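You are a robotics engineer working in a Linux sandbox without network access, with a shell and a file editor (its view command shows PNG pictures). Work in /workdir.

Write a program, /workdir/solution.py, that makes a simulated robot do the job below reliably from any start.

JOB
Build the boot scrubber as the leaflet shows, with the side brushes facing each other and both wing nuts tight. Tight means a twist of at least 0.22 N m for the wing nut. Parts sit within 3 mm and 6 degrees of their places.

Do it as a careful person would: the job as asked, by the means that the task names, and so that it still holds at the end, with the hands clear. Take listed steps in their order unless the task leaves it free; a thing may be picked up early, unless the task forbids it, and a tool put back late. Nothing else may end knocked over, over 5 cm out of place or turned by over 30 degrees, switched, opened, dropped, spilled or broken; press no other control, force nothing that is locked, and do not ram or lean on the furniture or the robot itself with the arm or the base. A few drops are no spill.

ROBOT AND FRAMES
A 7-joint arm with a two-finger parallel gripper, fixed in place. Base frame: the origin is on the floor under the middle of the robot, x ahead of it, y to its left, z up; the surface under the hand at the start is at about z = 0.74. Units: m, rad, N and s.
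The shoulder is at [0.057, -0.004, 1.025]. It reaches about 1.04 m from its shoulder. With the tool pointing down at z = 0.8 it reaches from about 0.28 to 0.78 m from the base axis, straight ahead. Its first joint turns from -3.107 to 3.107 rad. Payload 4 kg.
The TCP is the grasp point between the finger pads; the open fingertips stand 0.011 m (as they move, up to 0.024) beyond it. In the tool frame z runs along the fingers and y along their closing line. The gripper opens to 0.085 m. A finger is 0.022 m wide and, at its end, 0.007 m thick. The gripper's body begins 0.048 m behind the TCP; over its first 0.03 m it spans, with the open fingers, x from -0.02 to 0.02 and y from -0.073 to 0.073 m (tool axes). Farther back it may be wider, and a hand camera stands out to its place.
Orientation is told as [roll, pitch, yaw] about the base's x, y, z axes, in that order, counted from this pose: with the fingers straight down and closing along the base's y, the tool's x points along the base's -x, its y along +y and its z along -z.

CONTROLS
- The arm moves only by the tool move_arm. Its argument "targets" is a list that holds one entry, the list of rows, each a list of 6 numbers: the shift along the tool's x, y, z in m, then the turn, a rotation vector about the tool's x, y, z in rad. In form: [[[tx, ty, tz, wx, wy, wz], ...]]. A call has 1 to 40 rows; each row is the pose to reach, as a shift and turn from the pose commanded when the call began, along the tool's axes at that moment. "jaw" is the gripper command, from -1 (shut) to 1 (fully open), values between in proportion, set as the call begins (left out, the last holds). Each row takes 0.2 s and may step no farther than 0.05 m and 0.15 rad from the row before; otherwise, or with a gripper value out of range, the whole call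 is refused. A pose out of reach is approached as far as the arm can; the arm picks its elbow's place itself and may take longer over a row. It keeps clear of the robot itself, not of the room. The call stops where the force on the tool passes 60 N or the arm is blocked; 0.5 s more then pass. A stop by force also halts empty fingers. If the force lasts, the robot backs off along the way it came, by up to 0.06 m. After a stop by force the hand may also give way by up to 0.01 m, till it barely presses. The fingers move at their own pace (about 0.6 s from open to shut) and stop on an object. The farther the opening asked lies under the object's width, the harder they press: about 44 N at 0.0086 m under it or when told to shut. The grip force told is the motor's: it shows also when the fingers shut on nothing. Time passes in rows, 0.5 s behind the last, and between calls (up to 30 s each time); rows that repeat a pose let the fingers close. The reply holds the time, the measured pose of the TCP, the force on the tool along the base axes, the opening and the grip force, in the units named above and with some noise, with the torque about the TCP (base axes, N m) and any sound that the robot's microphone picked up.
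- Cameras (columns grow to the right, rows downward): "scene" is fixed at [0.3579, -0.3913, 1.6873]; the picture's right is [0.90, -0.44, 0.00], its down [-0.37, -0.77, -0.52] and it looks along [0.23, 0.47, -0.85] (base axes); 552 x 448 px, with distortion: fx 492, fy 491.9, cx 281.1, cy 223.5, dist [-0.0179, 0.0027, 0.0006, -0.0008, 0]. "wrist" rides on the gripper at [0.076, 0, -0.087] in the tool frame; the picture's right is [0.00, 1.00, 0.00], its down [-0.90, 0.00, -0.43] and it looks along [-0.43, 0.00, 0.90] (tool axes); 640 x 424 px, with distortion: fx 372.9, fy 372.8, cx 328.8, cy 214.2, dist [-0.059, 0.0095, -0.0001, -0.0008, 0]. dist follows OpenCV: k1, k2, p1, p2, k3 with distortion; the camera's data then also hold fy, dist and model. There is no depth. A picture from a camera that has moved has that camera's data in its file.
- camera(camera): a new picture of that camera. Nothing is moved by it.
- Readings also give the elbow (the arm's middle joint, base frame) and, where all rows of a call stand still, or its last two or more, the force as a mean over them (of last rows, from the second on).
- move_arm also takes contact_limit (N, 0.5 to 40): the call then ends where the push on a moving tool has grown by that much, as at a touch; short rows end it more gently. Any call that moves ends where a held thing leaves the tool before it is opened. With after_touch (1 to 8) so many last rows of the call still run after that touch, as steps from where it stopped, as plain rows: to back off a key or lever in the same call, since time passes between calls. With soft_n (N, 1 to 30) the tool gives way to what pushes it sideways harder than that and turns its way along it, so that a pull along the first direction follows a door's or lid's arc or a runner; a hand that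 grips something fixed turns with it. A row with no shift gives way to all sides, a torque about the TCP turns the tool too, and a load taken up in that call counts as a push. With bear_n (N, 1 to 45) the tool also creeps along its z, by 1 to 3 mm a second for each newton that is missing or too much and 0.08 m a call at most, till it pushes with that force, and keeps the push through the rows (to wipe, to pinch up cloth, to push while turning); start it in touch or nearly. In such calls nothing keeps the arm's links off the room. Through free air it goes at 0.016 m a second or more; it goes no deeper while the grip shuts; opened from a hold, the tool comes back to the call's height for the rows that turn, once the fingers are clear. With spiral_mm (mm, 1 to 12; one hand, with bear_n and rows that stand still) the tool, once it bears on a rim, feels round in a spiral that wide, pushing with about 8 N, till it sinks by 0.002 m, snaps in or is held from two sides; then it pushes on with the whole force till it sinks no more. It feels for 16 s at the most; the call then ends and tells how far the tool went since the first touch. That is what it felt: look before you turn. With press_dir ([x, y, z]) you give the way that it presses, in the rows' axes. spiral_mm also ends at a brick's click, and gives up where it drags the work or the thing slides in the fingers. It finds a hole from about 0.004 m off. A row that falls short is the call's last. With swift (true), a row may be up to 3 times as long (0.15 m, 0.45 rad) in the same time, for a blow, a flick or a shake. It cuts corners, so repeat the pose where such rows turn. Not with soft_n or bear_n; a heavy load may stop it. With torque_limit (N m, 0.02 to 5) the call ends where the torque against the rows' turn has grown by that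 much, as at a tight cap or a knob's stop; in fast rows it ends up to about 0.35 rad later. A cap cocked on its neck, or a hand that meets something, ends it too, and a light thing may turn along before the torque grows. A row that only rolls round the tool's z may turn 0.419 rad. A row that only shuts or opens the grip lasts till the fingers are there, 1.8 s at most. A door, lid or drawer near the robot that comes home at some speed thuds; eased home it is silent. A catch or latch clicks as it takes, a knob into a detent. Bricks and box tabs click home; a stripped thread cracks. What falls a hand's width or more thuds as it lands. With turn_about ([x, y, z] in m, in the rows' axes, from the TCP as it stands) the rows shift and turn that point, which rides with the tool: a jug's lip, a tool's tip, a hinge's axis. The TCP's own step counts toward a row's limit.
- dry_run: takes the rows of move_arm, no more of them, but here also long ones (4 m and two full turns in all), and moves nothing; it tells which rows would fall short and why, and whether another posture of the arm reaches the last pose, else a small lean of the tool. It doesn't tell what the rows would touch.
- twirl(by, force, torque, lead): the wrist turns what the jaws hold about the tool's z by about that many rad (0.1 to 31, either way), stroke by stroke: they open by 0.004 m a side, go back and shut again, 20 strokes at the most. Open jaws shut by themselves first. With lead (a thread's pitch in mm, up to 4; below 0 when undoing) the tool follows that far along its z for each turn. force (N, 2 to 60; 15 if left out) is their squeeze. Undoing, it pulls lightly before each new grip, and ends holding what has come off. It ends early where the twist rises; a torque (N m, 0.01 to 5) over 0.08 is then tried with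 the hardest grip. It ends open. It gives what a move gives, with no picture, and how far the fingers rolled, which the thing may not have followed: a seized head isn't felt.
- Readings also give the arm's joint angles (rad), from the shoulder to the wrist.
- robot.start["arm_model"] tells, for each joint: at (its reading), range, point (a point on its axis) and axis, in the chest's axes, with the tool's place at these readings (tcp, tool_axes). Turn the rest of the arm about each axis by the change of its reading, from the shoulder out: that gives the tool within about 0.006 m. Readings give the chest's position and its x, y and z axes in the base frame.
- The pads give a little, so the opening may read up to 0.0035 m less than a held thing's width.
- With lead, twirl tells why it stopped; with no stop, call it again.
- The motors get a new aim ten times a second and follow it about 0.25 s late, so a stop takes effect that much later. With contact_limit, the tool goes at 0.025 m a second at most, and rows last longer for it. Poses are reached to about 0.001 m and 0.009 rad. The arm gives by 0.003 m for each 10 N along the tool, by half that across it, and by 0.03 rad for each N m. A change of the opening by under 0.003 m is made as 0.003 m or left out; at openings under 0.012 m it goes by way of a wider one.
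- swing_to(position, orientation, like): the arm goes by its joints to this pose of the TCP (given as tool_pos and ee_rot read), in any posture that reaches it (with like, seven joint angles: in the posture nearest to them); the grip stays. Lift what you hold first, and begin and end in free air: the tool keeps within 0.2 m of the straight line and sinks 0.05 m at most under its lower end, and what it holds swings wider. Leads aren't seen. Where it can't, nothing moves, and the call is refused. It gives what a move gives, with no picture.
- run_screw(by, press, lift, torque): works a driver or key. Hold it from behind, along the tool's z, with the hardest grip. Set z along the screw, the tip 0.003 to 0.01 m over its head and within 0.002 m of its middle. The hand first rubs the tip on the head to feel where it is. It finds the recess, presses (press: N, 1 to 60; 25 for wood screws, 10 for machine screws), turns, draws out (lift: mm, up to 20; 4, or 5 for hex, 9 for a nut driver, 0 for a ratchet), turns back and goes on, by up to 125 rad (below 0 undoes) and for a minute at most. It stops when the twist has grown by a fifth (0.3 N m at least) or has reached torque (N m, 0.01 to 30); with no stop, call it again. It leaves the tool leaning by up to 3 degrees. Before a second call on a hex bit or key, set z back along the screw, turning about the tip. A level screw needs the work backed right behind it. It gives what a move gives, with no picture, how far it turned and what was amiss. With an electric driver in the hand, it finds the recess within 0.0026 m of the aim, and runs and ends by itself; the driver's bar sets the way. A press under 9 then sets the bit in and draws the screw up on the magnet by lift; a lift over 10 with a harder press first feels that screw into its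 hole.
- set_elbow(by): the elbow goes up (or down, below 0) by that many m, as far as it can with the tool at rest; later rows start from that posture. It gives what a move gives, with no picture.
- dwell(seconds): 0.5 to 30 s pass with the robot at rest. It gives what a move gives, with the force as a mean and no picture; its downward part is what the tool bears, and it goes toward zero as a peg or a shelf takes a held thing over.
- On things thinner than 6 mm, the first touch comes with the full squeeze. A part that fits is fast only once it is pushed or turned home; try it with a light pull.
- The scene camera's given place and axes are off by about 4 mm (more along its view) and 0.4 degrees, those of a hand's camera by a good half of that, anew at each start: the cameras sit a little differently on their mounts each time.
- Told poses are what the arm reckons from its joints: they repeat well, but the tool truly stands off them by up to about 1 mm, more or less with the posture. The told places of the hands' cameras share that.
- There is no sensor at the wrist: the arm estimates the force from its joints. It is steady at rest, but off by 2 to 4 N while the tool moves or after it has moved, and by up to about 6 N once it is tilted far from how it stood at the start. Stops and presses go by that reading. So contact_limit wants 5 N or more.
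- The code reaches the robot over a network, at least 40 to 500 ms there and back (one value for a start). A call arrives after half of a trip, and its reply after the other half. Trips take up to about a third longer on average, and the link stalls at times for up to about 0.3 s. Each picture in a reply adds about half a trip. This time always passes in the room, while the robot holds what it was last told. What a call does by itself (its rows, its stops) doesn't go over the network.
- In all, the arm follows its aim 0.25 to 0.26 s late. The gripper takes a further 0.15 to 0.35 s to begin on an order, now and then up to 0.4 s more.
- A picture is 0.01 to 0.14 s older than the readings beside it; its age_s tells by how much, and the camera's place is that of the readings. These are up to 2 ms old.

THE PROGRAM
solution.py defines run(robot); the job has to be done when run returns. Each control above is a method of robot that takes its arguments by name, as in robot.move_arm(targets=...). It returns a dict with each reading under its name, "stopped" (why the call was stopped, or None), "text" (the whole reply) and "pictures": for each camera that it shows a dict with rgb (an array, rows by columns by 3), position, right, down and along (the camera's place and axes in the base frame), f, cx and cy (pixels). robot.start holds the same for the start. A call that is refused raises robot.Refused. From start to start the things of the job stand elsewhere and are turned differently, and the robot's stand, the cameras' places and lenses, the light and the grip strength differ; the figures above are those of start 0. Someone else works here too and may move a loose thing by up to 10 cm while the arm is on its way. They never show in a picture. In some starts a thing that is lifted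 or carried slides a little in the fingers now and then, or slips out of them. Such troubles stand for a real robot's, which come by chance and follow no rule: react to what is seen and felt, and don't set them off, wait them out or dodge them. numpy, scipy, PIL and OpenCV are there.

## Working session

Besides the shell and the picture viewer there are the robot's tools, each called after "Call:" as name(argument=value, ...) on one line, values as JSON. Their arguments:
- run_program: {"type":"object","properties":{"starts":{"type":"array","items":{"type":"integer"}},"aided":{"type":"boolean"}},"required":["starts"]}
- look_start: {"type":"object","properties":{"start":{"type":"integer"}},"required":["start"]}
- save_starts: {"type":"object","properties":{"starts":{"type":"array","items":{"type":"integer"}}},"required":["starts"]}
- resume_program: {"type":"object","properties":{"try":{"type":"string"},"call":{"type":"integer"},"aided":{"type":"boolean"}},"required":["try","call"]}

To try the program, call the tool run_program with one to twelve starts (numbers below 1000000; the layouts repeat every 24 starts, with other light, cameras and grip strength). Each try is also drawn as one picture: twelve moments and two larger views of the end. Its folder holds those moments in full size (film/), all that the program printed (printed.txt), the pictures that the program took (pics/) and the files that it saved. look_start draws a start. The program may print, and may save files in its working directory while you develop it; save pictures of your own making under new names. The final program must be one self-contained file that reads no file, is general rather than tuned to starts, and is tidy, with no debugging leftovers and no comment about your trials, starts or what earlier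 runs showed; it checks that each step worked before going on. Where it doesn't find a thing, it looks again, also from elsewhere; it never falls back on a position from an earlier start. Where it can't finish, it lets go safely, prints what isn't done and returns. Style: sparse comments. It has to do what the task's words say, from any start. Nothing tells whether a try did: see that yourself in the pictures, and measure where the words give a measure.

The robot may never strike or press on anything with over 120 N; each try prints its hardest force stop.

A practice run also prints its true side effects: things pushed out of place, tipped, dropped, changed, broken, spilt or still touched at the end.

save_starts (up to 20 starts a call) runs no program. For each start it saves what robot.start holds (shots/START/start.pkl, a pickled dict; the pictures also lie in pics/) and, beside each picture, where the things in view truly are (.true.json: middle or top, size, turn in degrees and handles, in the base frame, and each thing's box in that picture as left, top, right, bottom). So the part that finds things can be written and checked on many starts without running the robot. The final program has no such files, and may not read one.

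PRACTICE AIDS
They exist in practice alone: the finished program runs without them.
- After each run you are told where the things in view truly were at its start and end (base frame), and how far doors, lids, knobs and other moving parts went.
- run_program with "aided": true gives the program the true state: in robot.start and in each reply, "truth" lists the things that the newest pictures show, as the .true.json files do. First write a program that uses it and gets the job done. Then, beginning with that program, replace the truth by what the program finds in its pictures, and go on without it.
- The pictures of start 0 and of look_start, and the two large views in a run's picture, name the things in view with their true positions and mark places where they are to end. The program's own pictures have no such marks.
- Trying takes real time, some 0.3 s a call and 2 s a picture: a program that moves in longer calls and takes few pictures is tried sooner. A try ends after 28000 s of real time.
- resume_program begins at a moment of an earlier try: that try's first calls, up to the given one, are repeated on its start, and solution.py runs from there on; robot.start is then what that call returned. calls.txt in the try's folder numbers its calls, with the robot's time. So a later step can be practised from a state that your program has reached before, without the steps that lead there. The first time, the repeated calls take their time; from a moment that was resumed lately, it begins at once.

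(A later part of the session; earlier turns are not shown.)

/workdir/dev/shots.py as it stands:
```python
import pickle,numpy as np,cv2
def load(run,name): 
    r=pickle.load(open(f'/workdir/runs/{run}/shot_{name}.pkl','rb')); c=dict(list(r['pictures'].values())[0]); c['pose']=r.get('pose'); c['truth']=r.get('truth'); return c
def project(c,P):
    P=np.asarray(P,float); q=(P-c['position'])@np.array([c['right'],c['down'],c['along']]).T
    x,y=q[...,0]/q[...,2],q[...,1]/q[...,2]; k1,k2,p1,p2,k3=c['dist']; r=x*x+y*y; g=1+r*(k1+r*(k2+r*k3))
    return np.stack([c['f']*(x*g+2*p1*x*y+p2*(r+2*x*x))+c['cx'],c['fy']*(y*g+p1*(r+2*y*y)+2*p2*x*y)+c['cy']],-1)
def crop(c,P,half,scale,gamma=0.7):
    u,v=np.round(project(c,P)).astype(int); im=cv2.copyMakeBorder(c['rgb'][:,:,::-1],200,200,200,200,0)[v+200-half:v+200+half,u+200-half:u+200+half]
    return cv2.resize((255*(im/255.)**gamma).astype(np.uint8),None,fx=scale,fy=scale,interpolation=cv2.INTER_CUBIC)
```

```bash
cd /workdir; ls; ls dev; cat dev/a_geom.py
```

```text
dev
pics
runs
shots
solution.py
start0
v
a_geom.py
b_see.py
colors.py
fit0.py
lib0.py
meas.py
meas2.py
mont.py
reach.py
sheet.py
shots.py
tsee.py
x.npy
"""Builds the boot scrubber: sole brushes, riser sleeves, side brushes, wing nuts.

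Parts are found in the hand camera's pictures by fitting solid models to colours and edges.
Poses are 4 x 4 matrices in the base frame; units are m, rad and N.
"""
from functools import cached_property
from itertools import product

import cv2
import numpy as np
from numpy.linalg import inv, norm
from scipy.spatial.transform import Rotation

PI = np.pi
TABLE_Z = 0.74
MM = 0.001


class Setback(Exception):
    """A step did not work out and has to be tried afresh."""


def frame(shift=(0, 0, 0), turn=(0, 0, 0)):
    pose = np.eye(4)
    pose[:3, :3] = cv2.Rodrigues(np.array(turn, float))[0]
    pose[:3, 3] = shift
    return pose


def spun(angle):
    return frame(turn=(0, 0, angle))


def raised(pose, height):
    return frame((0, 0, height)) @ pose


def placed(pose, points):
    return np.asarray(points) @ pose[:3, :3].T + pose[:3, 3]


def nudged(pose, about, step):
    """The pose after a shift and turn told in the frame `about`."""
    return about @ frame(step[:3], step[3:]) @ inv(about) @ pose


def offset(start, end):
    """Shift and rotation vector from one pose to another, in the axes of the first."""
    change = inv(start) @ end
    return np.r_[change[:3, 3], Rotation.from_matrix(change[:3, :3]).as_rotvec()]


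def apart(one, other):
    step = offset(one, other)
    return norm(step[:3]), norm(step[3:])


def wrap(angle):
    return (angle + PI) % (2 * PI) - PI


def heading(vector):
    return np.arctan2(vector[1], vector[0])


def unit(vector):
    return vector / np.maximum(norm(vector, axis=-1, keepdims=True), 1e-12)


# ---------------------------------------------------------------- shapes

TABLE, GREEN, WOOD, BROWN, BLACK, STEEL, HIDDEN = range(7)

# How well a pixel of each colour (columns) agrees with a material (rows).
AGREEMENT = np.array([
    [1.0, -1.0, -1.0, -1.0, -1.0, -1.0, 0],
    [-1.0, 1.0, -0.5, -0.5, 0.0, 0.0, 0],
    [-1.0, -1.0, 1.0, 0.3, -0.7, -0.7, 0],
    [-1.0, -1.0, 0.0, 1.0, 0.0, -0.7, 0],
    [-1.0, -0.7, -1.0, -0.3, 1.0, 0.3, 0],
    [-0.2, -0.3, -0.3, -0.3, 0.2, 1.0, 0],
], np.float32)


class Solid:
    """A convex outline (in mm, counter-clockwise) drawn out along one axis.

    With a pitch, its edges are sampled that finely for fitting. A bore only marks its mouths.
    """

    def __init__(self, stuff, outline, low, high, axis=2, pitch=None, bore=False):
        self.stuff, self.bore = stuff, bore
        outline = np.array(outline, float) * MM
        sides = np.roll(outline, -1, 0) - outline
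        normals = np.insert(unit(sides[:, ::-1] * [1, -1]), axis, 0, 1)
        bottom, top = (np.insert(outline, axis, level * MM, 1) for level in (low, high))
        up = np.eye(3)[axis]
        self.corners = np.vstack([bottom, top])
        self.planes = np.vstack([np.c_[normals, -(normals * bottom).sum(1)], [*up, -high * MM], [*-up, low * MM]])
        lines = []
        for i in range(len(outline) if pitch else 0):
            for ring, cap in ((bottom, -up), (top, up)):
                lines.append((ring[i], ring[(i + 1) % len(ring)], cap if bore else normals[i], cap))
            if not bore:
                lines.append((bottom[i], top[i], normals[i - 1], normals[i]))
        samples = []
        for start, end, left, right in lines:
            count = int(np.ceil(norm(end - start) / (pitch * MM)))
            samples += [[start + (end - start) * (k + 0.5) / count, unit(end - start), left, right]
                        for k in range(count)]
        self.edges = np.array(samples).reshape(-1, 4, 3)

    def at(self, pose):
        """A copy that stands elsewhere and only hides or hinders."""
        copy = object.__new__(Solid)
        copy.stuff, copy.bore, copy.edges = self.stuff, self.bore, self.edges[:0]
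        copy.corners, copy.planes = placed(pose, self.corners), self.planes @ inv(pose)
        return copy

    def distance(self, points):
        return (points @ self.planes[:, :3].T + self.planes[:, 3]).max(-1)

    def hides(self, eye, points):
        gap = self.planes[:, :3] @ eye + self.planes[:, 3] + 0.2 * MM
        rate = (points - eye) @ self.planes[:, :3].T
        cross = -gap / np.where(np.abs(rate) < 1e-9, 1e-9, rate)
        enter = np.where(rate < 0, cross, 0).max(1)
        return enter < np.minimum(np.where(rate >= 0, cross, 1).min(1), 1)


def box(stuff, xs, ys, zs, pitch=None):
    (x0, x1), (y0, y1) = sorted(xs), sorted(ys)
    return Solid(stuff, [(x0, y0), (x1, y0), (x1, y1), (x0, y1)], *zs, pitch=pitch)


def rod(stuff, radius, zs, x=0, **more):
    angles = np.arange(24) * PI / 12
    return Solid(stuff, np.c_[x + radius * np.cos(angles), radius * np.sin(angles)], *zs, **more)


class Model:
    """A rigid thing. Its origin lies in its underside, z points up when it stands as it should."""

    def __init__(self, name, solids, seeds):
        self.name, self.parts, self.seeds = name, solids, seeds
        self.solids = [solid for solid in solids if not solid.bore]
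        self.edges = np.concatenate([solid.edges for solid in solids])
        self.corners = np.vstack([solid.corners for solid in self.solids])
        self.middles = np.array([solid.corners.mean(0) for solid in self.solids])
        self.splits = np.cumsum([len(solid.corners) for solid in self.solids])[:-1]
        self.size = np.ptp(self.corners, axis=0)
        self.middle = self.corners.min(0) + self.size / 2

    def resting(self, turn, x=0.0, y=0.0):
        """The pose on the table in which the middle is over x, y."""
        pose = frame() @ turn
        pose[:3, 3] = 0
        middle = placed(pose, self.middle)
        pose[:3, 3] = x - middle[0], y - middle[1], TABLE_Z - placed(pose, self.corners)[:, 2].min()
        return pose


PLATE_TOP, STUD_TOP, STUD_X, POCKET_Y = 12 * MM, 111 * MM, 92 * MM, 40 * MM
WING = np.array([(8, 3), (15, 3), (21.5, 15), (19.5, 20.5), (15.5, 22), (11, 20), (7.3, 12)])


def base_solids():
    solids = [box(GREEN, (-120, 120), (-72, 72), (0, 11.7), 5)]
    for s in (1, -1):
        solids += [box(GREEN, (107 * s, 113 * s), (-45, 45), (11.7, 66), 5),
                   box(GREEN, (-59.4, 59.4), (15.5 * s, 64.7 * s), (11.7, 16.7), 6),
                   rod(GREEN, 4, (11.7, 97), 92 * s),
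                   rod(STEEL, 4, (97.3, 110.2), 92 * s, pitch=1.2),
                   rod(STEEL, 3, (110.2, 111.2), 92 * s, pitch=1.2)]
    return solids


BASE = Model("base", base_solids(), [GREEN])
SOLE = Model("sole brush", [box(WOOD, (-55, 55), (-19.8, 19.8), (0, 16), 2),
                            box(BROWN, (-50, 50), (-17, 17), (16, 38), 8)], [WOOD, BROWN])
SIDE = Model("side brush", [box(WOOD, (-14, 14), (-59.9, 59.9), (0, 45), 3),
                            box(BLACK, (-38, -14), (-53, 53), (5, 40), 12),
                            rod(BLACK, 4.75, (0, 45), pitch=0.7, bore=True)], [WOOD])
SLEEVE = Model("riser sleeve", [rod(BLACK, 11, (0, 40), pitch=2),
                                rod(BLACK, 4.9, (0, 40), pitch=2, bore=True)], [BLACK])
NUT = Model("wing nut", [rod(STEEL, 9.5, (0, 11.8), pitch=1.3),
                         Solid(STEEL, WING, -1.9, 1.9, axis=1, pitch=1.5),
                         Solid(STEEL, WING[::-1] * [-1, 1], -1.9, 1.9, axis=1, pitch=1.5),
                         rod(STEEL, 4.3, (0.4, 11.4), pitch=1.2, bore=True)], [STEEL])


def finger_reach(width):
    """How far the fingertips stand beyond the TCP at this opening."""
    return 0.024 - 0.057 + np.sqrt(0.057 ** 2 - (width / 2 - 0.006) ** 2)


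def finger_solids(width):
    half, tip = width / 2 / MM, finger_reach(width) / MM
    solids = []
    for s in (1, -1):
        pad = [(half, tip), (half, tip - 40), (half + 9, tip - 40), (half + 8, tip)]
        back = [(half + 7, tip - 8), (half + 7, tip - 50), (half + 30, tip - 60), (half + 15, tip - 12)]
        link = [(half + 1, tip - 40), (6, -78), (half + 38, tip - 72), (half + 22, tip - 38)]
        for outline, span in ((pad, 11.5), (back, 12), (link, 20)):
            solids.append(Solid(HIDDEN, (np.array(outline) * [s, 1])[::s], -span, span, axis=0))
    return solids
```

```bash
cd /workdir; cat dev/b_see.py; cat dev/tsee.py
```

```text
# ---------------------------------------------------------------- seeing

def log_colours(rgb):
    """Red and blue against green, and brightness, all as logarithms."""
    logs = np.log(cv2.GaussianBlur(rgb.astype(np.float32), (0, 0), 1.0) + 8)
    return logs[..., 0] - logs[..., 1], logs[..., 2] - logs[..., 1], logs[..., 1]


def table_tint(picture):
    """The commonest colour among the brighter pixels."""
    red, blue, light = log_colours(picture["rgb"])
    bright = light > np.median(light) - 0.2
    counts, reds, blues = np.histogram2d(red[bright], blue[bright], 60, [(-0.2, 0.4), (-0.5, 0.1)])
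    i, j = np.unravel_index(cv2.blur(counts, (3, 3)).argmax(), counts.shape)
    near = bright & (np.hypot(red - reds[i], blue - blues[j]) < 0.04)
    return np.array([np.median(values[near]) for values in (red, blue, light)])


def grown(mask, pixels):
    disc = cv2.getStructuringElement(cv2.MORPH_ELLIPSE, (2 * pixels + 1,) * 2)
    return cv2.dilate(mask.astype(np.uint8), disc) > 0


def patches(mask, least):
    """The connected patches of a mask that have at least so many pixels."""
    count, labels, stats, _ = cv2.connectedComponentsWithStats(mask.astype(np.uint8))
    return [labels == i for i in range(1, count) if stats[i, cv2.CC_STAT_AREA] >= least]


def hull(mask):
    filled = np.zeros(mask.shape, np.uint8)
    if mask.any():
        cv2.fillConvexPoly(filled, cv2.convexHull(cv2.findNonZero(mask.astype(np.uint8))), 1)
    return filled > 0


class View:
    """One picture of the hand camera, with the hand as it stood."""

    def __init__(self, picture, tool, width, tint, mount):
        self.picture, self.tool, self.width, self.tint = picture, tool, width, tint
        self.told = frame(picture["position"])
        self.told[:3, :3] = np.transpose([picture["right"], picture["down"], picture["along"]])
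        self.eye = self.told @ mount
        self.shape = picture["rgb"].shape[:2]
        self.lens = np.array([[picture["f"], 0, picture["cx"]], [0, picture["fy"], picture["cy"]], [0, 0, 1]])
        self.smooth = cv2.GaussianBlur(picture["rgb"].astype(np.float32), (0, 0), 0.7)

    def project(self, points, eye=None):
        eye = self.eye if eye is None else eye
        local = (points - eye[:3, 3]) @ eye[:3, :3]
        x, y = np.clip(local[:, :2] / np.maximum(local[:, 2:], 0.005), -2, 2).T
        k1, k2, p1, p2, k3 = self.picture["dist"]
        rr = x * x + y * y
        gain = 1 + rr * (k1 + rr * (k2 + rr * k3))
        bent = np.stack([x * gain + 2 * p1 * x * y + p2 * (rr + 2 * x * x),
                         y * gain + 2 * p2 * x * y + p1 * (rr + 2 * y * y)], 1)
        return bent * self.lens.diagonal()[:2] + self.lens[:2, 2]

    def ray(self, pixel):
        x, y = cv2.undistortPoints(np.array([[pixel]], float), self.lens, np.array(self.picture["dist"], float))[0, 0]
        return unit(self.eye[:3, :3] @ [x, y, 1])

    def at_height(self, pixel, z):
        ray = self.ray(pixel)
        return self.eye[:3, 3] + ray * (z - self.eye[2, 3]) / min(ray[2], -0.05)

    def sample(self, image, pixels, outside):
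        u, v = np.round(pixels).astype(int).T
        inside = (u >= 2) & (v >= 2) & (u < self.shape[1] - 2) & (v < self.shape[0] - 2)
        return np.where(inside, image[v * inside, u * inside], outside)

    def cover(self, solids, pose):
        mask = np.zeros(self.shape, np.uint8)
        for solid in solids:
            pixels = np.round(self.project(placed(pose, solid.corners))).astype(np.int32)
            cv2.fillConvexPoly(mask, cv2.convexHull(pixels), 1)
        return mask > 0

    @cached_property
    def hand(self):
        return grown(self.cover(finger_solids(self.width), self.tool), 3)

    @cached_property
    def colours(self):
        red, blue, light = (values - tint for values, tint in zip(log_colours(self.picture["rgb"]), self.tint))
        plain = (np.abs(red) < 0.05) & (np.abs(blue) < 0.05) & (light > -0.7)
        if plain.mean() > 0.05:
            light = light - np.median(light[plain])
        colours = np.full(self.shape, TABLE, np.uint8)
        colours[blue > 0.055] = STEEL
        colours[(light < -1.2) | ((light < -0.65) & (blue > 0.04))] = BLACK
        colours[(red < -0.15) & (blue < 0.1)] = GREEN
        warm = (red > 0.085) & (red - blue > 0.15)
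        colours[warm] = np.where((light < -1.0) | (red > 0.33), BROWN, WOOD)[warm]
        colours[self.hand] = HIDDEN
        return colours

    @cached_property
    def top(self):
        """Where the table top is, leaving out the leaflet and other big pale things."""
        table = cv2.erode((self.colours == TABLE).astype(np.uint8), np.ones((7, 7), np.uint8))
        top = hull(sum(patches(table, 6000), np.zeros(self.shape, bool)))
        pale = cv2.morphologyEx((self.colours == STEEL).astype(np.uint8), cv2.MORPH_OPEN, np.ones((5, 5), np.uint8))
        scale = self.lens[0, 0] / (self.eye[2, 3] - TABLE_Z)
        self.foreign = np.zeros(self.shape, bool)
        for patch in patches(grown(pale, 4), (0.055 * scale) ** 2):
            self.foreign |= hull(patch)
        return top & ~self.foreign

    def match(self, model, pose, colours):
        """Summed agreement of the model's colours with the picture, pixels seen, pixels in all."""
        pixels = self.project(placed(pose, model.corners))
        low = np.floor(pixels.min(0)).astype(int)
        high = np.ceil(pixels.max(0)).astype(int) + 1
        if (high - low).max() > 1200:
            return 0.0, 0, 1
        drawn = np.zeros((high - low)[::-1], np.uint8)
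        outlines = np.split(np.round((pixels - low) * 8).astype(np.int32), model.splits)
        for i in np.argsort(-norm(placed(pose, model.middles) - self.eye[:3, 3], axis=1)):
            cv2.fillConvexPoly(drawn, cv2.convexHull(outlines[i]), model.solids[i].stuff, shift=3)
        (u0, v0), (u1, v1) = (np.clip(corner, 0, self.shape[::-1]) for corner in (low, high))
        inside = drawn[max(v0 - low[1], 0):max(v1 - low[1], 0), max(u0 - low[0], 0):max(u1 - low[0], 0)]
        if inside.size == 0:
            return 0.0, 0, 1
        pairs = np.bincount((inside * 7 + colours[v0:v1, u0:u1]).ravel(), minlength=42).reshape(6, 7)[1:]
        return float((pairs * AGREEMENT[1:]).sum()), pairs[:, :HIDDEN].sum(), max(np.count_nonzero(drawn), 1)

    def visible_edges(self, model, pose, screens):
        """Edge samples of the model that show: points in its frame, pixels, and normals in the picture."""
        eye = placed(inv(pose), self.eye[:3, 3])
        points, tangents, left, right = model.edges.transpose(1, 0, 2)
        front_left, front_right = ((normal * (eye - points)).sum(1) > 0 for normal in (left, right))
        bend = (left * right).sum(1)
        keep = np.where((bend > 0.6) & (bend < 0.9999), front_left != front_right, front_left | front_right)
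        points, tangents = points[keep], tangents[keep]
        pixels = self.project(placed(pose, points))
        along = self.project(placed(pose, points + 1e-4 * tangents)) - pixels
        keep = ~self.sample(self.hand | screens, pixels, True)
        for solid in model.solids:
            keep &= ~solid.hides(eye, points)
        return points[keep], pixels[keep], unit(along[keep])[:, ::-1] * [1, -1]

    def find_edges(self, pixels, normals, reach):
        """Distance along each normal to the likeliest edge, and how clear that edge is (0 to 1)."""
        steps = np.arange(-reach - 1, reach + 1.01, 0.5)
        across = normals[:, ::-1] * [1, -1]
        profile = 0
        for side in (-1, 0, 1):
            grid = ((pixels + side * across)[:, None] + steps[:, None] * normals[:, None]).astype(np.float32)
            profile = profile + cv2.remap(self.smooth, grid, None, cv2.INTER_CUBIC, borderMode=cv2.BORDER_REPLICATE)
        slope = norm(profile[:, 2:] - profile[:, :-2], axis=2) / 3
        before, here, after, steps = slope[:, :-2], slope[:, 1:-1], slope[:, 2:], steps[2:-2]
        peaks = here * (here >= before) * (here >= after)
        best = np.arange(len(pixels)), (np.sqrt(peaks) * np.exp(-(steps / reach) ** 2)).argmax(1)
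        curve = np.minimum(before[best] - 2 * here[best] + after[best], -1e-6)
        fraction = np.clip(0.25 * (before[best] - after[best]) / curve, -0.25, 0.25)
        return steps[best[1]] + fraction, np.clip((peaks[best] - 3) / 10, 0, 1)


# How far a pose may give in each of its six freedoms, in m and rad.
ON_TABLE = np.array([0.02, 0.02, 0, 0, 0, 0.3])
IN_HAND = np.array([0.004, 0.001, 0.003, 0.005, 0.06, 0.01])
MOUNT = np.array([0.003, 0.003, 0.003, 0.003, 0.003, 0.003])


def upright_at(model, pose):
    return frame(placed(pose, model.middle))


def fit_edges(views, model, pose, give, about=None, reaches=(6, 4, 3, 2), screens=False, mount=None):
    """Pose that lays the model's edges on those in the pictures, and the share of edges that agree.

    Given a mount, the camera's seat on the hand is fitted as well and returned in place of the share.
    """
    about = upright_at(model, pose) if about is None else about
    spread = np.r_[give, np.zeros(6) if mount is None else MOUNT]
    free = np.flatnonzero(spread)
    state, share = np.zeros(12), 0.0

    def pixels_of(view, points, state):
        eye = view.eye if mount is None else view.told @ mount @ frame(state[6:9], state[9:])
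        return view.project(placed(nudged(pose, about, state[:6]), points), eye)

    for reach in reaches:
        found = []
        for view in views:
            points, _, normals = view.visible_edges(model, nudged(pose, about, state[:6]), screens)
            if len(points) > 5:
                pixels = pixels_of(view, points, state)
                slopes = [((pixels_of(view, points, state + 1e-6 * np.eye(12)[k]) - pixels) * normals).sum(1) / 1e-6
                          for k in free]
                found.append(np.c_[(*view.find_edges(pixels, normals, reach), *slopes)])
        if not found:
            break
        found = np.vstack(found)
        misses, clear, slopes = found[:, 0], found[:, 1], found[:, 2:]
        stiffness, step = 4 / spread[free] ** 2, np.zeros(len(free))
        for _ in range(6):
            weights = clear / (1 + ((misses - slopes @ step) / max(0.5, reach / 4)) ** 2)
            step = np.linalg.solve(slopes.T @ (slopes * weights[:, None]) + np.diag(stiffness),
                                   slopes.T @ (weights * misses) - stiffness * state[free])
        state[free] += step
        share = float(np.mean(np.sqrt(clear) * (np.abs(misses - slopes @ step) < 1)))
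    fitted = nudged(pose, about, state[:6])
    return (fitted, share) if mount is None else (fitted, mount @ frame(state[6:9], state[9:]))


def climb(score, model, pose, steps, axes=None, halvings=3):
    """Pattern search for the pose with the highest score, turning about the model's middle."""
    best, steps = score(pose), np.array(steps, float)
    for _ in range(halvings + 1):
        for _ in range(8):
            before = best
            for k, sign in product(np.flatnonzero(steps), (1, -1)):
                about = upright_at(model, pose)
                if axes is not None:
                    about[:3, :3] = axes
                trial = nudged(pose, about, sign * steps[k] * np.eye(6)[k])
                value = score(trial)
                if value > best:
                    best, pose = value, trial
            if best == before:
                break
        steps /= 2
    return best, pose


class Thing:
    def __init__(self, model, pose, merit=0.0):
        self.model, self.pose, self.merit = model, pose, merit

    @property
    def middle(self):
        return placed(self.pose, self.model.middle)

    @property
    def solids(self):
        return [solid.at(self.pose) for solid in self.model.solids]

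    @property
    def stands(self):
        return self.pose[2, 2] > 0.99 and abs(self.pose[2, 3] - TABLE_Z) < 0.004


def lay_over(view, model, pixel, colours, rests):
    """The resting pose near a pixel whose colours agree best."""
    def score(pose):
        return view.match(model, pose, colours)[0]

    starts = []
    for rest in rests:
        x, y, _ = view.at_height(pixel, placed(model.resting(rest), model.middle)[2])
        poses = [model.resting(spun(yaw) @ rest, x, y) for yaw in np.arange(18) * PI / 9]
        starts += sorted(poses, key=score)[-3:]
    step = model.size[:2].min() / 4
    return max((climb(score, model, pose, (step, step, 0, 0, 0, 0.15)) for pose in starts), key=lambda found: found[0])


def find_things(view, groups, colours):
    """Things on the table. Each group of models shares its colours; what is explained is blanked out."""
    things = []
    scale = view.lens[0, 0] / (view.eye[2, 3] - TABLE_Z)
    for models in groups:
        girth = scale * np.sort(models[0].size)[1]
        seeds = np.isin(colours, models[0].seeds) & view.top
        for _ in range(6):
            density = cv2.GaussianBlur(seeds.astype(np.float32), (0, 0), girth * 0.4)
            _, peak, _, pixel = cv2.minMaxLoc(density)
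            if peak < 0.2:
                break
            fits = [(*lay_over(view, model, pixel, colours, [frame()]), model) for model in models]
            _, pose, model = max(fits, key=lambda fit: fit[0])
            pose, share = fit_edges([view], model, pose, ON_TABLE, reaches=(4, 3, 2))
            agreement, seen, whole = view.match(model, pose, colours)
            cover = grown(view.cover(model.solids, pose), 3)
            seeds &= ~cover
            seeds &= cv2.circle(np.zeros(view.shape, np.uint8), pixel, int(girth * 0.5), 1, -1) == 0
            if seen > 0.5 * whole and agreement > (0.2 if model is NUT else 0.55) * seen and share > 0.25:
                things.append(Thing(model, pose, (seen / whole) ** 3 * share * np.sqrt(scale)))
                things[-1].debug = agreement / seen, seen / whole, share
                colours[cover] = HIDDEN
    return things


import sys,time,pickle
exec(open('a_geom.py').read()+open('b_see.py').read())
from shots import load; from mont import mont
PAL=np.array([[200,220,220],[0,160,0],[0,170,255],[20,40,140],[0,0,0],[255,160,120],[128,128,128]],np.uint8)
def mkview(c,tint,w=0.085,mount=np.eye(4)):
    T=frame(c['pose'][0]); T[:3,:3]=c['pose'][1]; return View(c,T,w,tint,mount)
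def overlay(v,things,cls=False):
    im=PAL[v.colours] if cls else v.picture['rgb'][:,:,::-1].copy()
    if cls: im[~v.top]//=2
    for t in things:
        for u,w in v.visible_edges(t.model,t.pose,False)[1]: im[int(round(w)),int(round(u))]=(255,0,255)
    return im
if __name__=='__main__':
  ims=[]
  for s in (1,3,6,19,20,21):
    R=f'010_start{s}'; T=pickle.load(open(f'../runs/{R}/truth.pkl','rb')); tint=table_tint(load(R,'sv0')); hit={i:[] for i in range(len(T))}; t0=time.time(); st={}
    for n in [f'sv{k}' for k in range(5)]+[f'c{i}' for i in (0,1,2,3,7,8)]:
        v=mkview(load(R,n),tint); th=find_things(v,[[BASE],[SOLE,SIDE],[SLEEVE],[NUT]],v.colours.copy()); bad=False
        for t in th:
            c=[(norm(t.middle[:2]-x['centre'][:2]),i) for i,x in enumerate(T) if t.model.name in x['name']]; d,i=min(c)
            ye=np.degrees(wrap((heading(t.pose[:3,0])-np.radians(T[i]['yaw']))*(1 if t.model is SIDE else 2))/(1 if t.model is SIDE else 2))*(t.model is not SLEEVE)
            if d>0.008 or abs(ye)>10: print('  BAD',s,n,t.model.name,round(d,3),round(ye),np.round(t.debug,2)); bad=True
            else: hit[i].append(n); st.setdefault(t.model.name,[]).append((*t.debug,d*1e3,abs(ye)))
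        if bad and len(ims)<8: ims+=[overlay(v,th,True)]
    print(s,round(time.time()-t0,1),[f"{sum(n[0]=='s' for n in h)}/{sum(n[0]=='c' for n in h)}" for h in hit.values()])
    print('   ',' | '.join(f"{k[:4]} {np.min(v,0)[[0,2]].round(2)} {np.max(v,0)[3:].round(1)}" for k,v in st.items()))
  if ims: mont(ims,'../v/a.png',4,0.6)
```

```bash
cd /workdir; cat dev/shots.py dev/mont.py dev/lib0.py; ls runs; ls runs/010_start1 | head -50; cat runs/007_start0/printed.txt | head -40
```

```text
import pickle,numpy as np,cv2
def load(run,name): 
    r=pickle.load(open(f'/workdir/runs/{run}/shot_{name}.pkl','rb')); c=dict(list(r['pictures'].values())[0]); c['pose']=r.get('pose'); c['truth']=r.get('truth'); return c
def project(c,P):
    P=np.asarray(P,float); q=(P-c['position'])@np.array([c['right'],c['down'],c['along']]).T
    x,y=q[...,0]/q[...,2],q[...,1]/q[...,2]; k1,k2,p1,p2,k3=c['dist']; r=x*x+y*y; g=1+r*(k1+r*(k2+r*k3))
    return np.stack([c['f']*(x*g+2*p1*x*y+p2*(r+2*x*x))+c['cx'],c['fy']*(y*g+p1*(r+2*y*y)+2*p2*x*y)+c['cy']],-1)
def crop(c,P,half,scale,gamma=0.7):
    u,v=np.round(project(c,P)).astype(int); im=cv2.copyMakeBorder(c['rgb'][:,:,::-1],200,200,200,200,0)[v+200-half:v+200+half,u+200-half:u+200+half]
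    return cv2.resize((255*(im/255.)**gamma).astype(np.uint8),None,fx=scale,fy=scale,interpolation=cv2.INTER_CUBIC)
import sys,cv2,numpy as np
def mont(files,out,cols=2,scale=1.0,rot=False,gamma=1.0):
    ims=[]
    for f in files:
        im=cv2.imread(f) if isinstance(f,str) else f
        if rot: im=im[::-1,::-1].copy()
        if gamma!=1: im=(255*(im/255.)**gamma).astype(np.uint8)
        im=cv2.resize(im,None,fx=scale,fy=scale,interpolation=cv2.INTER_CUBIC if scale>1 else cv2.INTER_AREA)
        if isinstance(f,str): cv2.putText(im,f.split('/')[-1][:-4],(4,16),0,0.5,(0,255,255),1)
        ims.append(im)
    h=max(i.shape[0] for i in ims); w=max(i.shape[1] for i in ims)
    ims=[cv2.copyMakeBorder(i,0,h-i.shape[0],0,w-i.shape[1],0) for i in ims]
    while len(ims)%cols: ims.append(np.zeros_like(ims[0]))
    cv2.imwrite(out,np.vstack([np.hstack(ims[i:i+cols]) for i in range(0,len(ims),cols)]))
if __name__=='__main__':
    mont(sys.argv[6:],sys.argv[1],int(sys.argv[2]),float(sys.argv[3]),int(sys.argv[4]),float(sys.argv[5]))
import numpy as np, cv2, pickle
from scipy.spatial.transform import Rotation as Rot
R0=np.diag([-1.,1,-1])
CAM=np.array([0.076,0,-0.087])
LOOK=np.array([-0.43,0,0.903])
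def rot_of(e): return Rot.from_euler('xyz',e).as_matrix()@R0
def down(yaw,pitch=0,roll=0): return Rot.from_euler('xyz',[roll,pitch,yaw]).as_matrix()@R0
def wrap(a): return (a+np.pi)%(2*np.pi)-np.pi
def yaw_of(R): return np.arctan2(-R[0,1],R[1,1])
class Arm:
    def __init__(s,robot):
        s.r=robot; s.last=robot.start; s.sync(); s.n=0
    def sync(s):
        s.p=np.array(s.last['tool_pos']); s.R=rot_of(s.last['ee_rot']); s.q=np.array(s.last['joint angles'])
    def show(s,tag=''):
        l=s.last
        print(tag,'t',l['clock'],'p',l['tool_pos'],'r',l['ee_rot'],'F',l['wrist_force'],'M',l['moment'],'w',l['grip_width'],l['grip_force'],'q7',l['joint angles'][6],l['stopped'] or '')
        known=('clock','tool_pos','ee_rot','wrist_force','moment','grip_','joint','elbow','chest')
        for t in l['text'].split('\n'):
            if not t.startswith(known): print('     >',t)
    def rows(s,rows,**kw):
        s.last=s.r.move_arm(targets=[[[float(x) for x in r] for r in rows]],**kw); s.sync(); return s.last
    def go(s,p,R=None,step=0.04,turn=0.14,hold=0,**kw):
        R=s.R if R is None else R
        p=np.array(p,float)
        y0,y1=yaw_of(s.R),yaw_of(R)
        a0=np.arctan2(s.p[1],s.p[0]-.06); a1=np.arctan2(p[1],p[0]-.06)
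        dy=wrap(y1-y0)
        if abs(dy)>0.3: dy=((y1-a1)%(2*np.pi)+a1)-((y0-a0+(0.5 if s.q[6]>0 else -0.5))%(2*np.pi)+a0-(0.5 if s.q[6]>0 else -0.5))
        A=Rot.from_euler('z',-y0).as_matrix()@s.R; B=Rot.from_euler('z',-y1).as_matrix()@R
        w=Rot.from_matrix(A.T@B).as_rotvec()
        n=max(1,int(np.ceil(max(np.linalg.norm(p-s.p)/step,(np.linalg.norm(w)+abs(dy))/turn))))
        p0=s.p; poses=[(p0+(p-p0)*t,Rot.from_euler('z',y0+dy*t).as_matrix()@A@Rot.from_rotvec(w*t).as_matrix()) for t in np.r_[np.arange(1,n+1)/n,np.ones(hold)]]
        pc,Rc=s.p,s.R
        k=int(np.ceil(len(poses)/(20 if abs(dy)>2.8 else 40))); 
        for part in np.array_split(np.arange(len(poses)),k):
            s.rows([np.r_[Rc.T@(poses[i][0]-pc),Rot.from_matrix(Rc.T@poses[i][1]).as_rotvec()] for i in part],**kw)
            pc,Rc=poses[part[-1]]
            if s.last['stopped']: break
        return s.last
    def exact(s,p,R=None,**kw):
        R=s.R if R is None else R
        s.go(p,R,**kw)
        for i in range(3):
            e=np.linalg.norm(s.p-p); a=np.linalg.norm(Rot.from_matrix(s.R.T@R).as_rotvec())
            if e<3e-4 and a<3e-3: break
            s.go(p,R)
    def jaw(s,w,n=1):
        return s.rows([[0]*6]*n,jaw=float(np.clip(w/0.0425-1,-1,1)))
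    def shot(s,cam='wrist',name=None):
        r=s.r.camera(camera=cam)
        s.n+=1
        r['pose']=(s.p,s.R); r['last']=s.last
        pickle.dump(r,open(f'shot_{name or s.n}.pkl','wb'))
        return r
    def view(s,t,dist,yaw,pitch=0,name=None):
        R=down(yaw,pitch)
        s.go(np.array(t)-R@(CAM+LOOK*dist),R,hold=1); return s.shot(name=name)
def proj_ray(c,u,v):
    K=np.array([[c['f'],0,c['cx']],[0,c['fy'],c['cy']],[0,0,1]])
    x,y=cv2.undistortPoints(np.array([[[u,v]]],float),K,np.array(c['dist'],float))[0,0]
    return x*np.array(c['right'])+y*np.array(c['down'])+np.array(c['along'])
def on_plane(c,u,v,z):
    d=proj_ray(c,u,v); p=np.array(c['position']); return p+d*(z-p[2])/d[2]
def pick_yaw(p,y):
    a=np.arctan2(p[1],p[0]-.06)
    return y if abs(wrap(y-a-np.pi))<np.pi/2 else y+np.pi
BASE=np.array([.5688,.1921,.74]); BY=1.6803
U=np.array([np.cos(BY),np.sin(BY),0]); V=np.array([-U[1],U[0],0]); Z=np.array([0,0,1.])
def tell(a,name):
    r=a.shot(name=name); print(name,[(t['name'],t['centre'],t['yaw'],t['tilt']) for t in r['truth'] if np.linalg.norm(np.array(t['centre'][:2])-a.p[:2])<0.14])
002_start1
004_start0
005_start0
006_start0
007_start0
008_start0
009_start15
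010_start1
010_start10
010_start13
010_start19
010_start20
010_start21
010_start3
010_start6
calls.txt
film
film.png
log.txt
pics
printed.txt
shot_c0.pkl
shot_c1.pkl
shot_c2.pkl
shot_c3.pkl
shot_c7.pkl
shot_c8.pkl
shot_scene.pkl
shot_sv0.pkl
shot_sv1.pkl
shot_sv2.pkl
shot_sv3.pkl
shot_sv4.pkl
solution.py
truth.pkl
at t 99.6 p [0.736, 0.053, 0.7654] r [0.005, 0.0, -2.009] F [0.5, 2.8, 0.0] M [-0.45, 0.08, 0.05] w 0.04 0.0 q7 0.771 
shut t 101.1 p [0.7354, 0.0536, 0.7654] r [0.005, 0.0, -2.0] F [1.3, 3.2, 0.3] M [-0.49, 0.22, -0.1] w 0.0189 44.3 q7 0.777 
     > mean force: [1.22, 2.99, 0.22]
lift t 102.8 p [0.6998, 0.0534, 0.9397] r [0.0, 0.003, -2.007] F [3.1, 2.2, -0.9] M [-0.39, 0.44, 0.15] w 0.0189 44.0 q7 0.784 
nut_held [('wing nut', [0.7, 0.054, 0.926], -115.0, 0)]
over t 108.5 p [0.559, 0.2835, 0.8821] r [0.0, 0.005, -1.058] F [2.8, -0.1, -1.5] M [-0.06, 0.42, 0.18] w 0.0189 44.4 q7 1.08 
over [('scrubber base', [0.569, 0.192, 0.795], 96.0, 0), ('riser sleeve', [0.604, 0.379, 0.76], 13.0, 0), ('sole brush', [0.609, 0.196, 0.771], -84.0, 0), ('riser sleeve', [0.559, 0.283, 0.772], -12.0, 0), ('side brush', [0.56, 0.272, 0.814], 96.0, 0), ('wing nut', [0.558, 0.284, 0.868], -61.0, 1)]
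down t 111.0 p [0.5594, 0.2828, 0.8699] r [0.0, 0.004, -1.051] F [5.0, -0.7, 1.4] M [-0.05, 0.32, 0.09] w 0.0189 44.0 q7 1.079 stopped in row 9: the force on the tool changed by as much as was asked; the commanded pose now lies on the row's line, as far along as the tool got
     > stopped in row 9: the force on the tool changed by as much as was asked; the commanded pose now lies on the row's line, as far along as the tool got
down [('scrubber base', [0.569, 0.192, 0.795], 96.0, 0), ('riser sleeve', [0.604, 0.379, 0.76], 13.0, 0), ('sole brush', [0.608, 0.196, 0.771], -84.0, 0), ('riser sleeve', [0.559, 0.283, 0.772], -12.0, 0), ('side brush', [0.56, 0.272, 0.814], 96.0, 0), ('wing nut', [0.559, 0.284, 0.855], -60.0, 0)]
turn0 t 114.0 p [0.5581, 0.2833, 0.8697] r [-0.002, -0.002, -2.621] F [0.7, -0.5, 5.9] M [-0.37, 0.28, 0.17] w 0.0189 43.5 q7 -0.297 
turn0 t 117.0 p [0.5587, 0.2848, 0.8695] r [-0.002, -0.002, 2.086] F [2.3, 1.1, 5.0] M [-0.14, 0.29, 0.2] w 0.0189 44.0 q7 -1.644 
turn0 [('scrubber base', [0.569, 0.192, 0.795], 96.0, 0), ('riser sleeve', [0.604, 0.379, 0.76], 13.0, 0), ('sole brush', [0.608, 0.196, 0.771], -84.0, 0), ('riser sleeve', [0.559, 0.283, 0.772], -12.0, 0), ('side brush', [0.56, 0.272, 0.814], 96.0, 0), ('wing nut', [0.559, 0.284, 0.855], 120.0, 0)]
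back t 122.2 p [0.559, 0.2838, 0.8675] r [0.0, 0.0, -1.045] F [0.2, 1.4, 0.4] M [-0.19, 0.09, -0.05] w 0.0556 0.0 q7 0.995 
back0 [('scrubber base', [0.569, 0.192, 0.795], 96.0, 0), ('riser sleeve', [0.604, 0.379, 0.76], 13.0, 0), ('sole brush', [0.608, 0.196, 0.771], -84.0, 0), ('riser sleeve', [0.559, 0.283, 0.772], -12.0, 0), ('side brush', [0.56, 0.272, 0.814], 96.0, 0), ('wing nut', [0.559, 0.284, 0.855], 120.0, 0)]
shut t 124.1 p [0.559, 0.2841, 0.867] r [-0.002, 0.0, -1.049] F [1.2, 1.8, 0.4] M [-0.15, 0.18, 0.08] w 0.0189 43.8 q7 0.991 
     > mean force: [0.71, 1.67, 0.29]
turn1 t 127.1 p [0.5591, 0.284, 0.8665] r [0.0, 0.002, -2.627] F [-0.4, 1.1, 5.1] M [-0.36, 0.22, 0.16] w 0.0189 43.1 q7 -0.412 
turn1 t 130.0 p [0.5591, 0.2839, 0.8662] r [0.002, 0.002, 2.091] F [-0.1, -0.1, 6.7] M [-0.37, 0.41, 0.2] w 0.0189 43.9 q7 -1.752 
turn1 [('scrubber base', [0.569, 0.192, 0.795], 96.0, 0), ('riser sleeve', [0.604, 0.379, 0.76], 13.0, 0), ('sole brush', [0.608, 0.196, 0.771], -84.0, 0), ('riser sleeve', [0.559, 0.283, 0.772], -12.0, 0), ('side brush', [0.56, 0.272, 0.814], 96.0, 0), ('wing nut', [0.559, 0.284, 0.854], -60.0, 0)]
back t 135.1 p [0.5589, 0.2839, 0.8624] r [0.002, 0.002, -1.051] F [1.6, 0.2, 0.7] M [0.0, 0.21, -0.06] w 0.0556 0.0 q7 0.915 
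back1 [('scrubber base', [0.569, 0.192, 0.795], 96.0, 0), ('riser sleeve', [0.604, 0.379, 0.76], 13.0, 0), ('sole brush', [0.608, 0.196, 0.771], -84.0, 0), ('riser sleeve', [0.559, 0.283, 0.772], -12.0, 0), ('side brush', [0.56, 0.272, 0.814], 96.0, 0), ('wing nut', [0.559, 0.284, 0.854], -60.0, 0)]
shut t 137.0 p [0.5589, 0.2841, 0.8622] r [0.0, 0.002, -1.053] F [2.2, 1.3, 1.0] M [-0.13, 0.03, 0.08] w 0.0189 43.9 q7 0.915 
     > mean force: [1.86, 0.93, 0.78]
turn2 t 139.9 p [0.5591, 0.284, 0.8619] r [-0.002, 0.0, -2.621] F [0.2, 0.7, 4.7] M [-0.28, 0.15, 0.18] w 0.0189 43.9 q7 -0.515 
turn2 t 142.9 p [0.559, 0.2837, 0.8618] r [0.0, 0.0, 2.087] F [0.3, 1.1, 3.0] M [-0.2, 0.37, 0.02] w 0.0189 44.0 q7 -1.878 
turn2 [('scrubber base', [0.569, 0.192, 0.795], 96.0, 0), ('riser sleeve', [0.604, 0.379, 0.76], 13.0, 0), ('sole brush', [0.608, 0.196, 0.771], -84.0, 0), ('riser sleeve', [0.559, 0.283, 0.772], -12.0, 0), ('side brush', [0.56, 0.272, 0.814], 96.0, 0), ('wing nut', [0.559, 0.284, 0.853], 120.0, 0)]
back t 148.4 p [0.5591, 0.2839, 0.8587] r [0.002, 0.002, -1.048] F [-0.7, 1.7, -1.6] M [-0.29, -0.05, 0.14] w 0.0564 0.1 q7 0.911 
back2 [('scrubber base', [0.569, 0.192, 0.795], 96.0, 0), ('riser sleeve', [0.604, 0.379, 0.76], 13.0, 0), ('sole brush', [0.608, 0.196, 0.771], -84.0, 0), ('riser sleeve', [0.559, 0.283, 0.772], -12.0, 0), ('side brush', [0.56, 0.272, 0.814], 96.0, 0), ('wing nut', [0.559, 0.284, 0.853], 120.0, 0)]
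shut t 150.1 p [0.5584, 0.2841, 0.8609] r [0.003, 0.002, -1.049] F [-0.4, 1.1, 1.4] M [-0.23, 0.03, -0.03] w 0.0189 43.9 q7 0.909 
     > mean force: [-0.72, 1.29, 0.68]
turn3 t 154.5 p [0.5591, 0.2843, 0.861] r [0.002, 0.003, -2.267] F [0.7, 0.7, -0.8] M [-0.15, 0.19, -0.09] w 0.0189 44.1 q7 -0.208 stopped in row 5: the torque grew by the amount asked; the commanded pose is now the measured one
     > stopped in row 5: the torque grew by the amount asked; the commanded pose is now the measured one
turn3 t 157.2 p [0.5593, 0.2841, 0.861] r [0.0, 0.002, -2.874] F [0.3, 2.0, -0.7] M [-0.41, 0.0, -0.03] w 0.0189 43.8 q7 -0.744 stopped in row 3: the torque grew by the amount asked; the commanded pose is now the measured one
     > stopped in row 3: the torque grew by the amount asked; the commanded pose is now the measured one
turn3 [('scrubber base', [0.569, 0.192, 0.795], 96.0, 0), ('riser sleeve', [0.604, 0.379, 0.76], 13.0, 0), ('sole brush', [0.608, 0.196, 0.771], -83.0, 0), ('riser sleeve', [0.558, 0.283, 0.772], -12.0, 0), ('side brush', [0.561, 0.272, 0.814], 97.0, 0), ('wing nut', [0.559, 0.284, 0.853], 16.0, 0)]
back t 162.1 p [0.5596, 0.2842, 0.8606] r [0.004, -0.005, 0.269] F [2.8, 1.8, -1.3] M [-0.24, 0.44, 0.08] w 0.0564 0.1 q7 2.192 
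back3 [('scrubber base', [0.569, 0.192, 0.795], 96.0, 0), ('riser sleeve', [0.604, 0.379, 0.76], 13.0, 0), ('sole brush', [0.608, 0.196, 0.771], -83.0, 0), ('riser sleeve', [0.558, 0.283, 0.772], -12.0, 0), ('side brush', [0.561, 0.272, 0.814], 97.0, 0), ('wing nut', [0.559, 0.284, 0.853], 16.0, 0)]
shut t 164.0 p [0.5598, 0.2842, 0.8614] r [0.002, -0.005, 0.267] F [2.6, 1.3, 0.1] M [-0.32, 0.43, 0.13] w 0.0189 43.4 q7 2.189 
     > mean force: [2.6, 1.51, -0.54]
```

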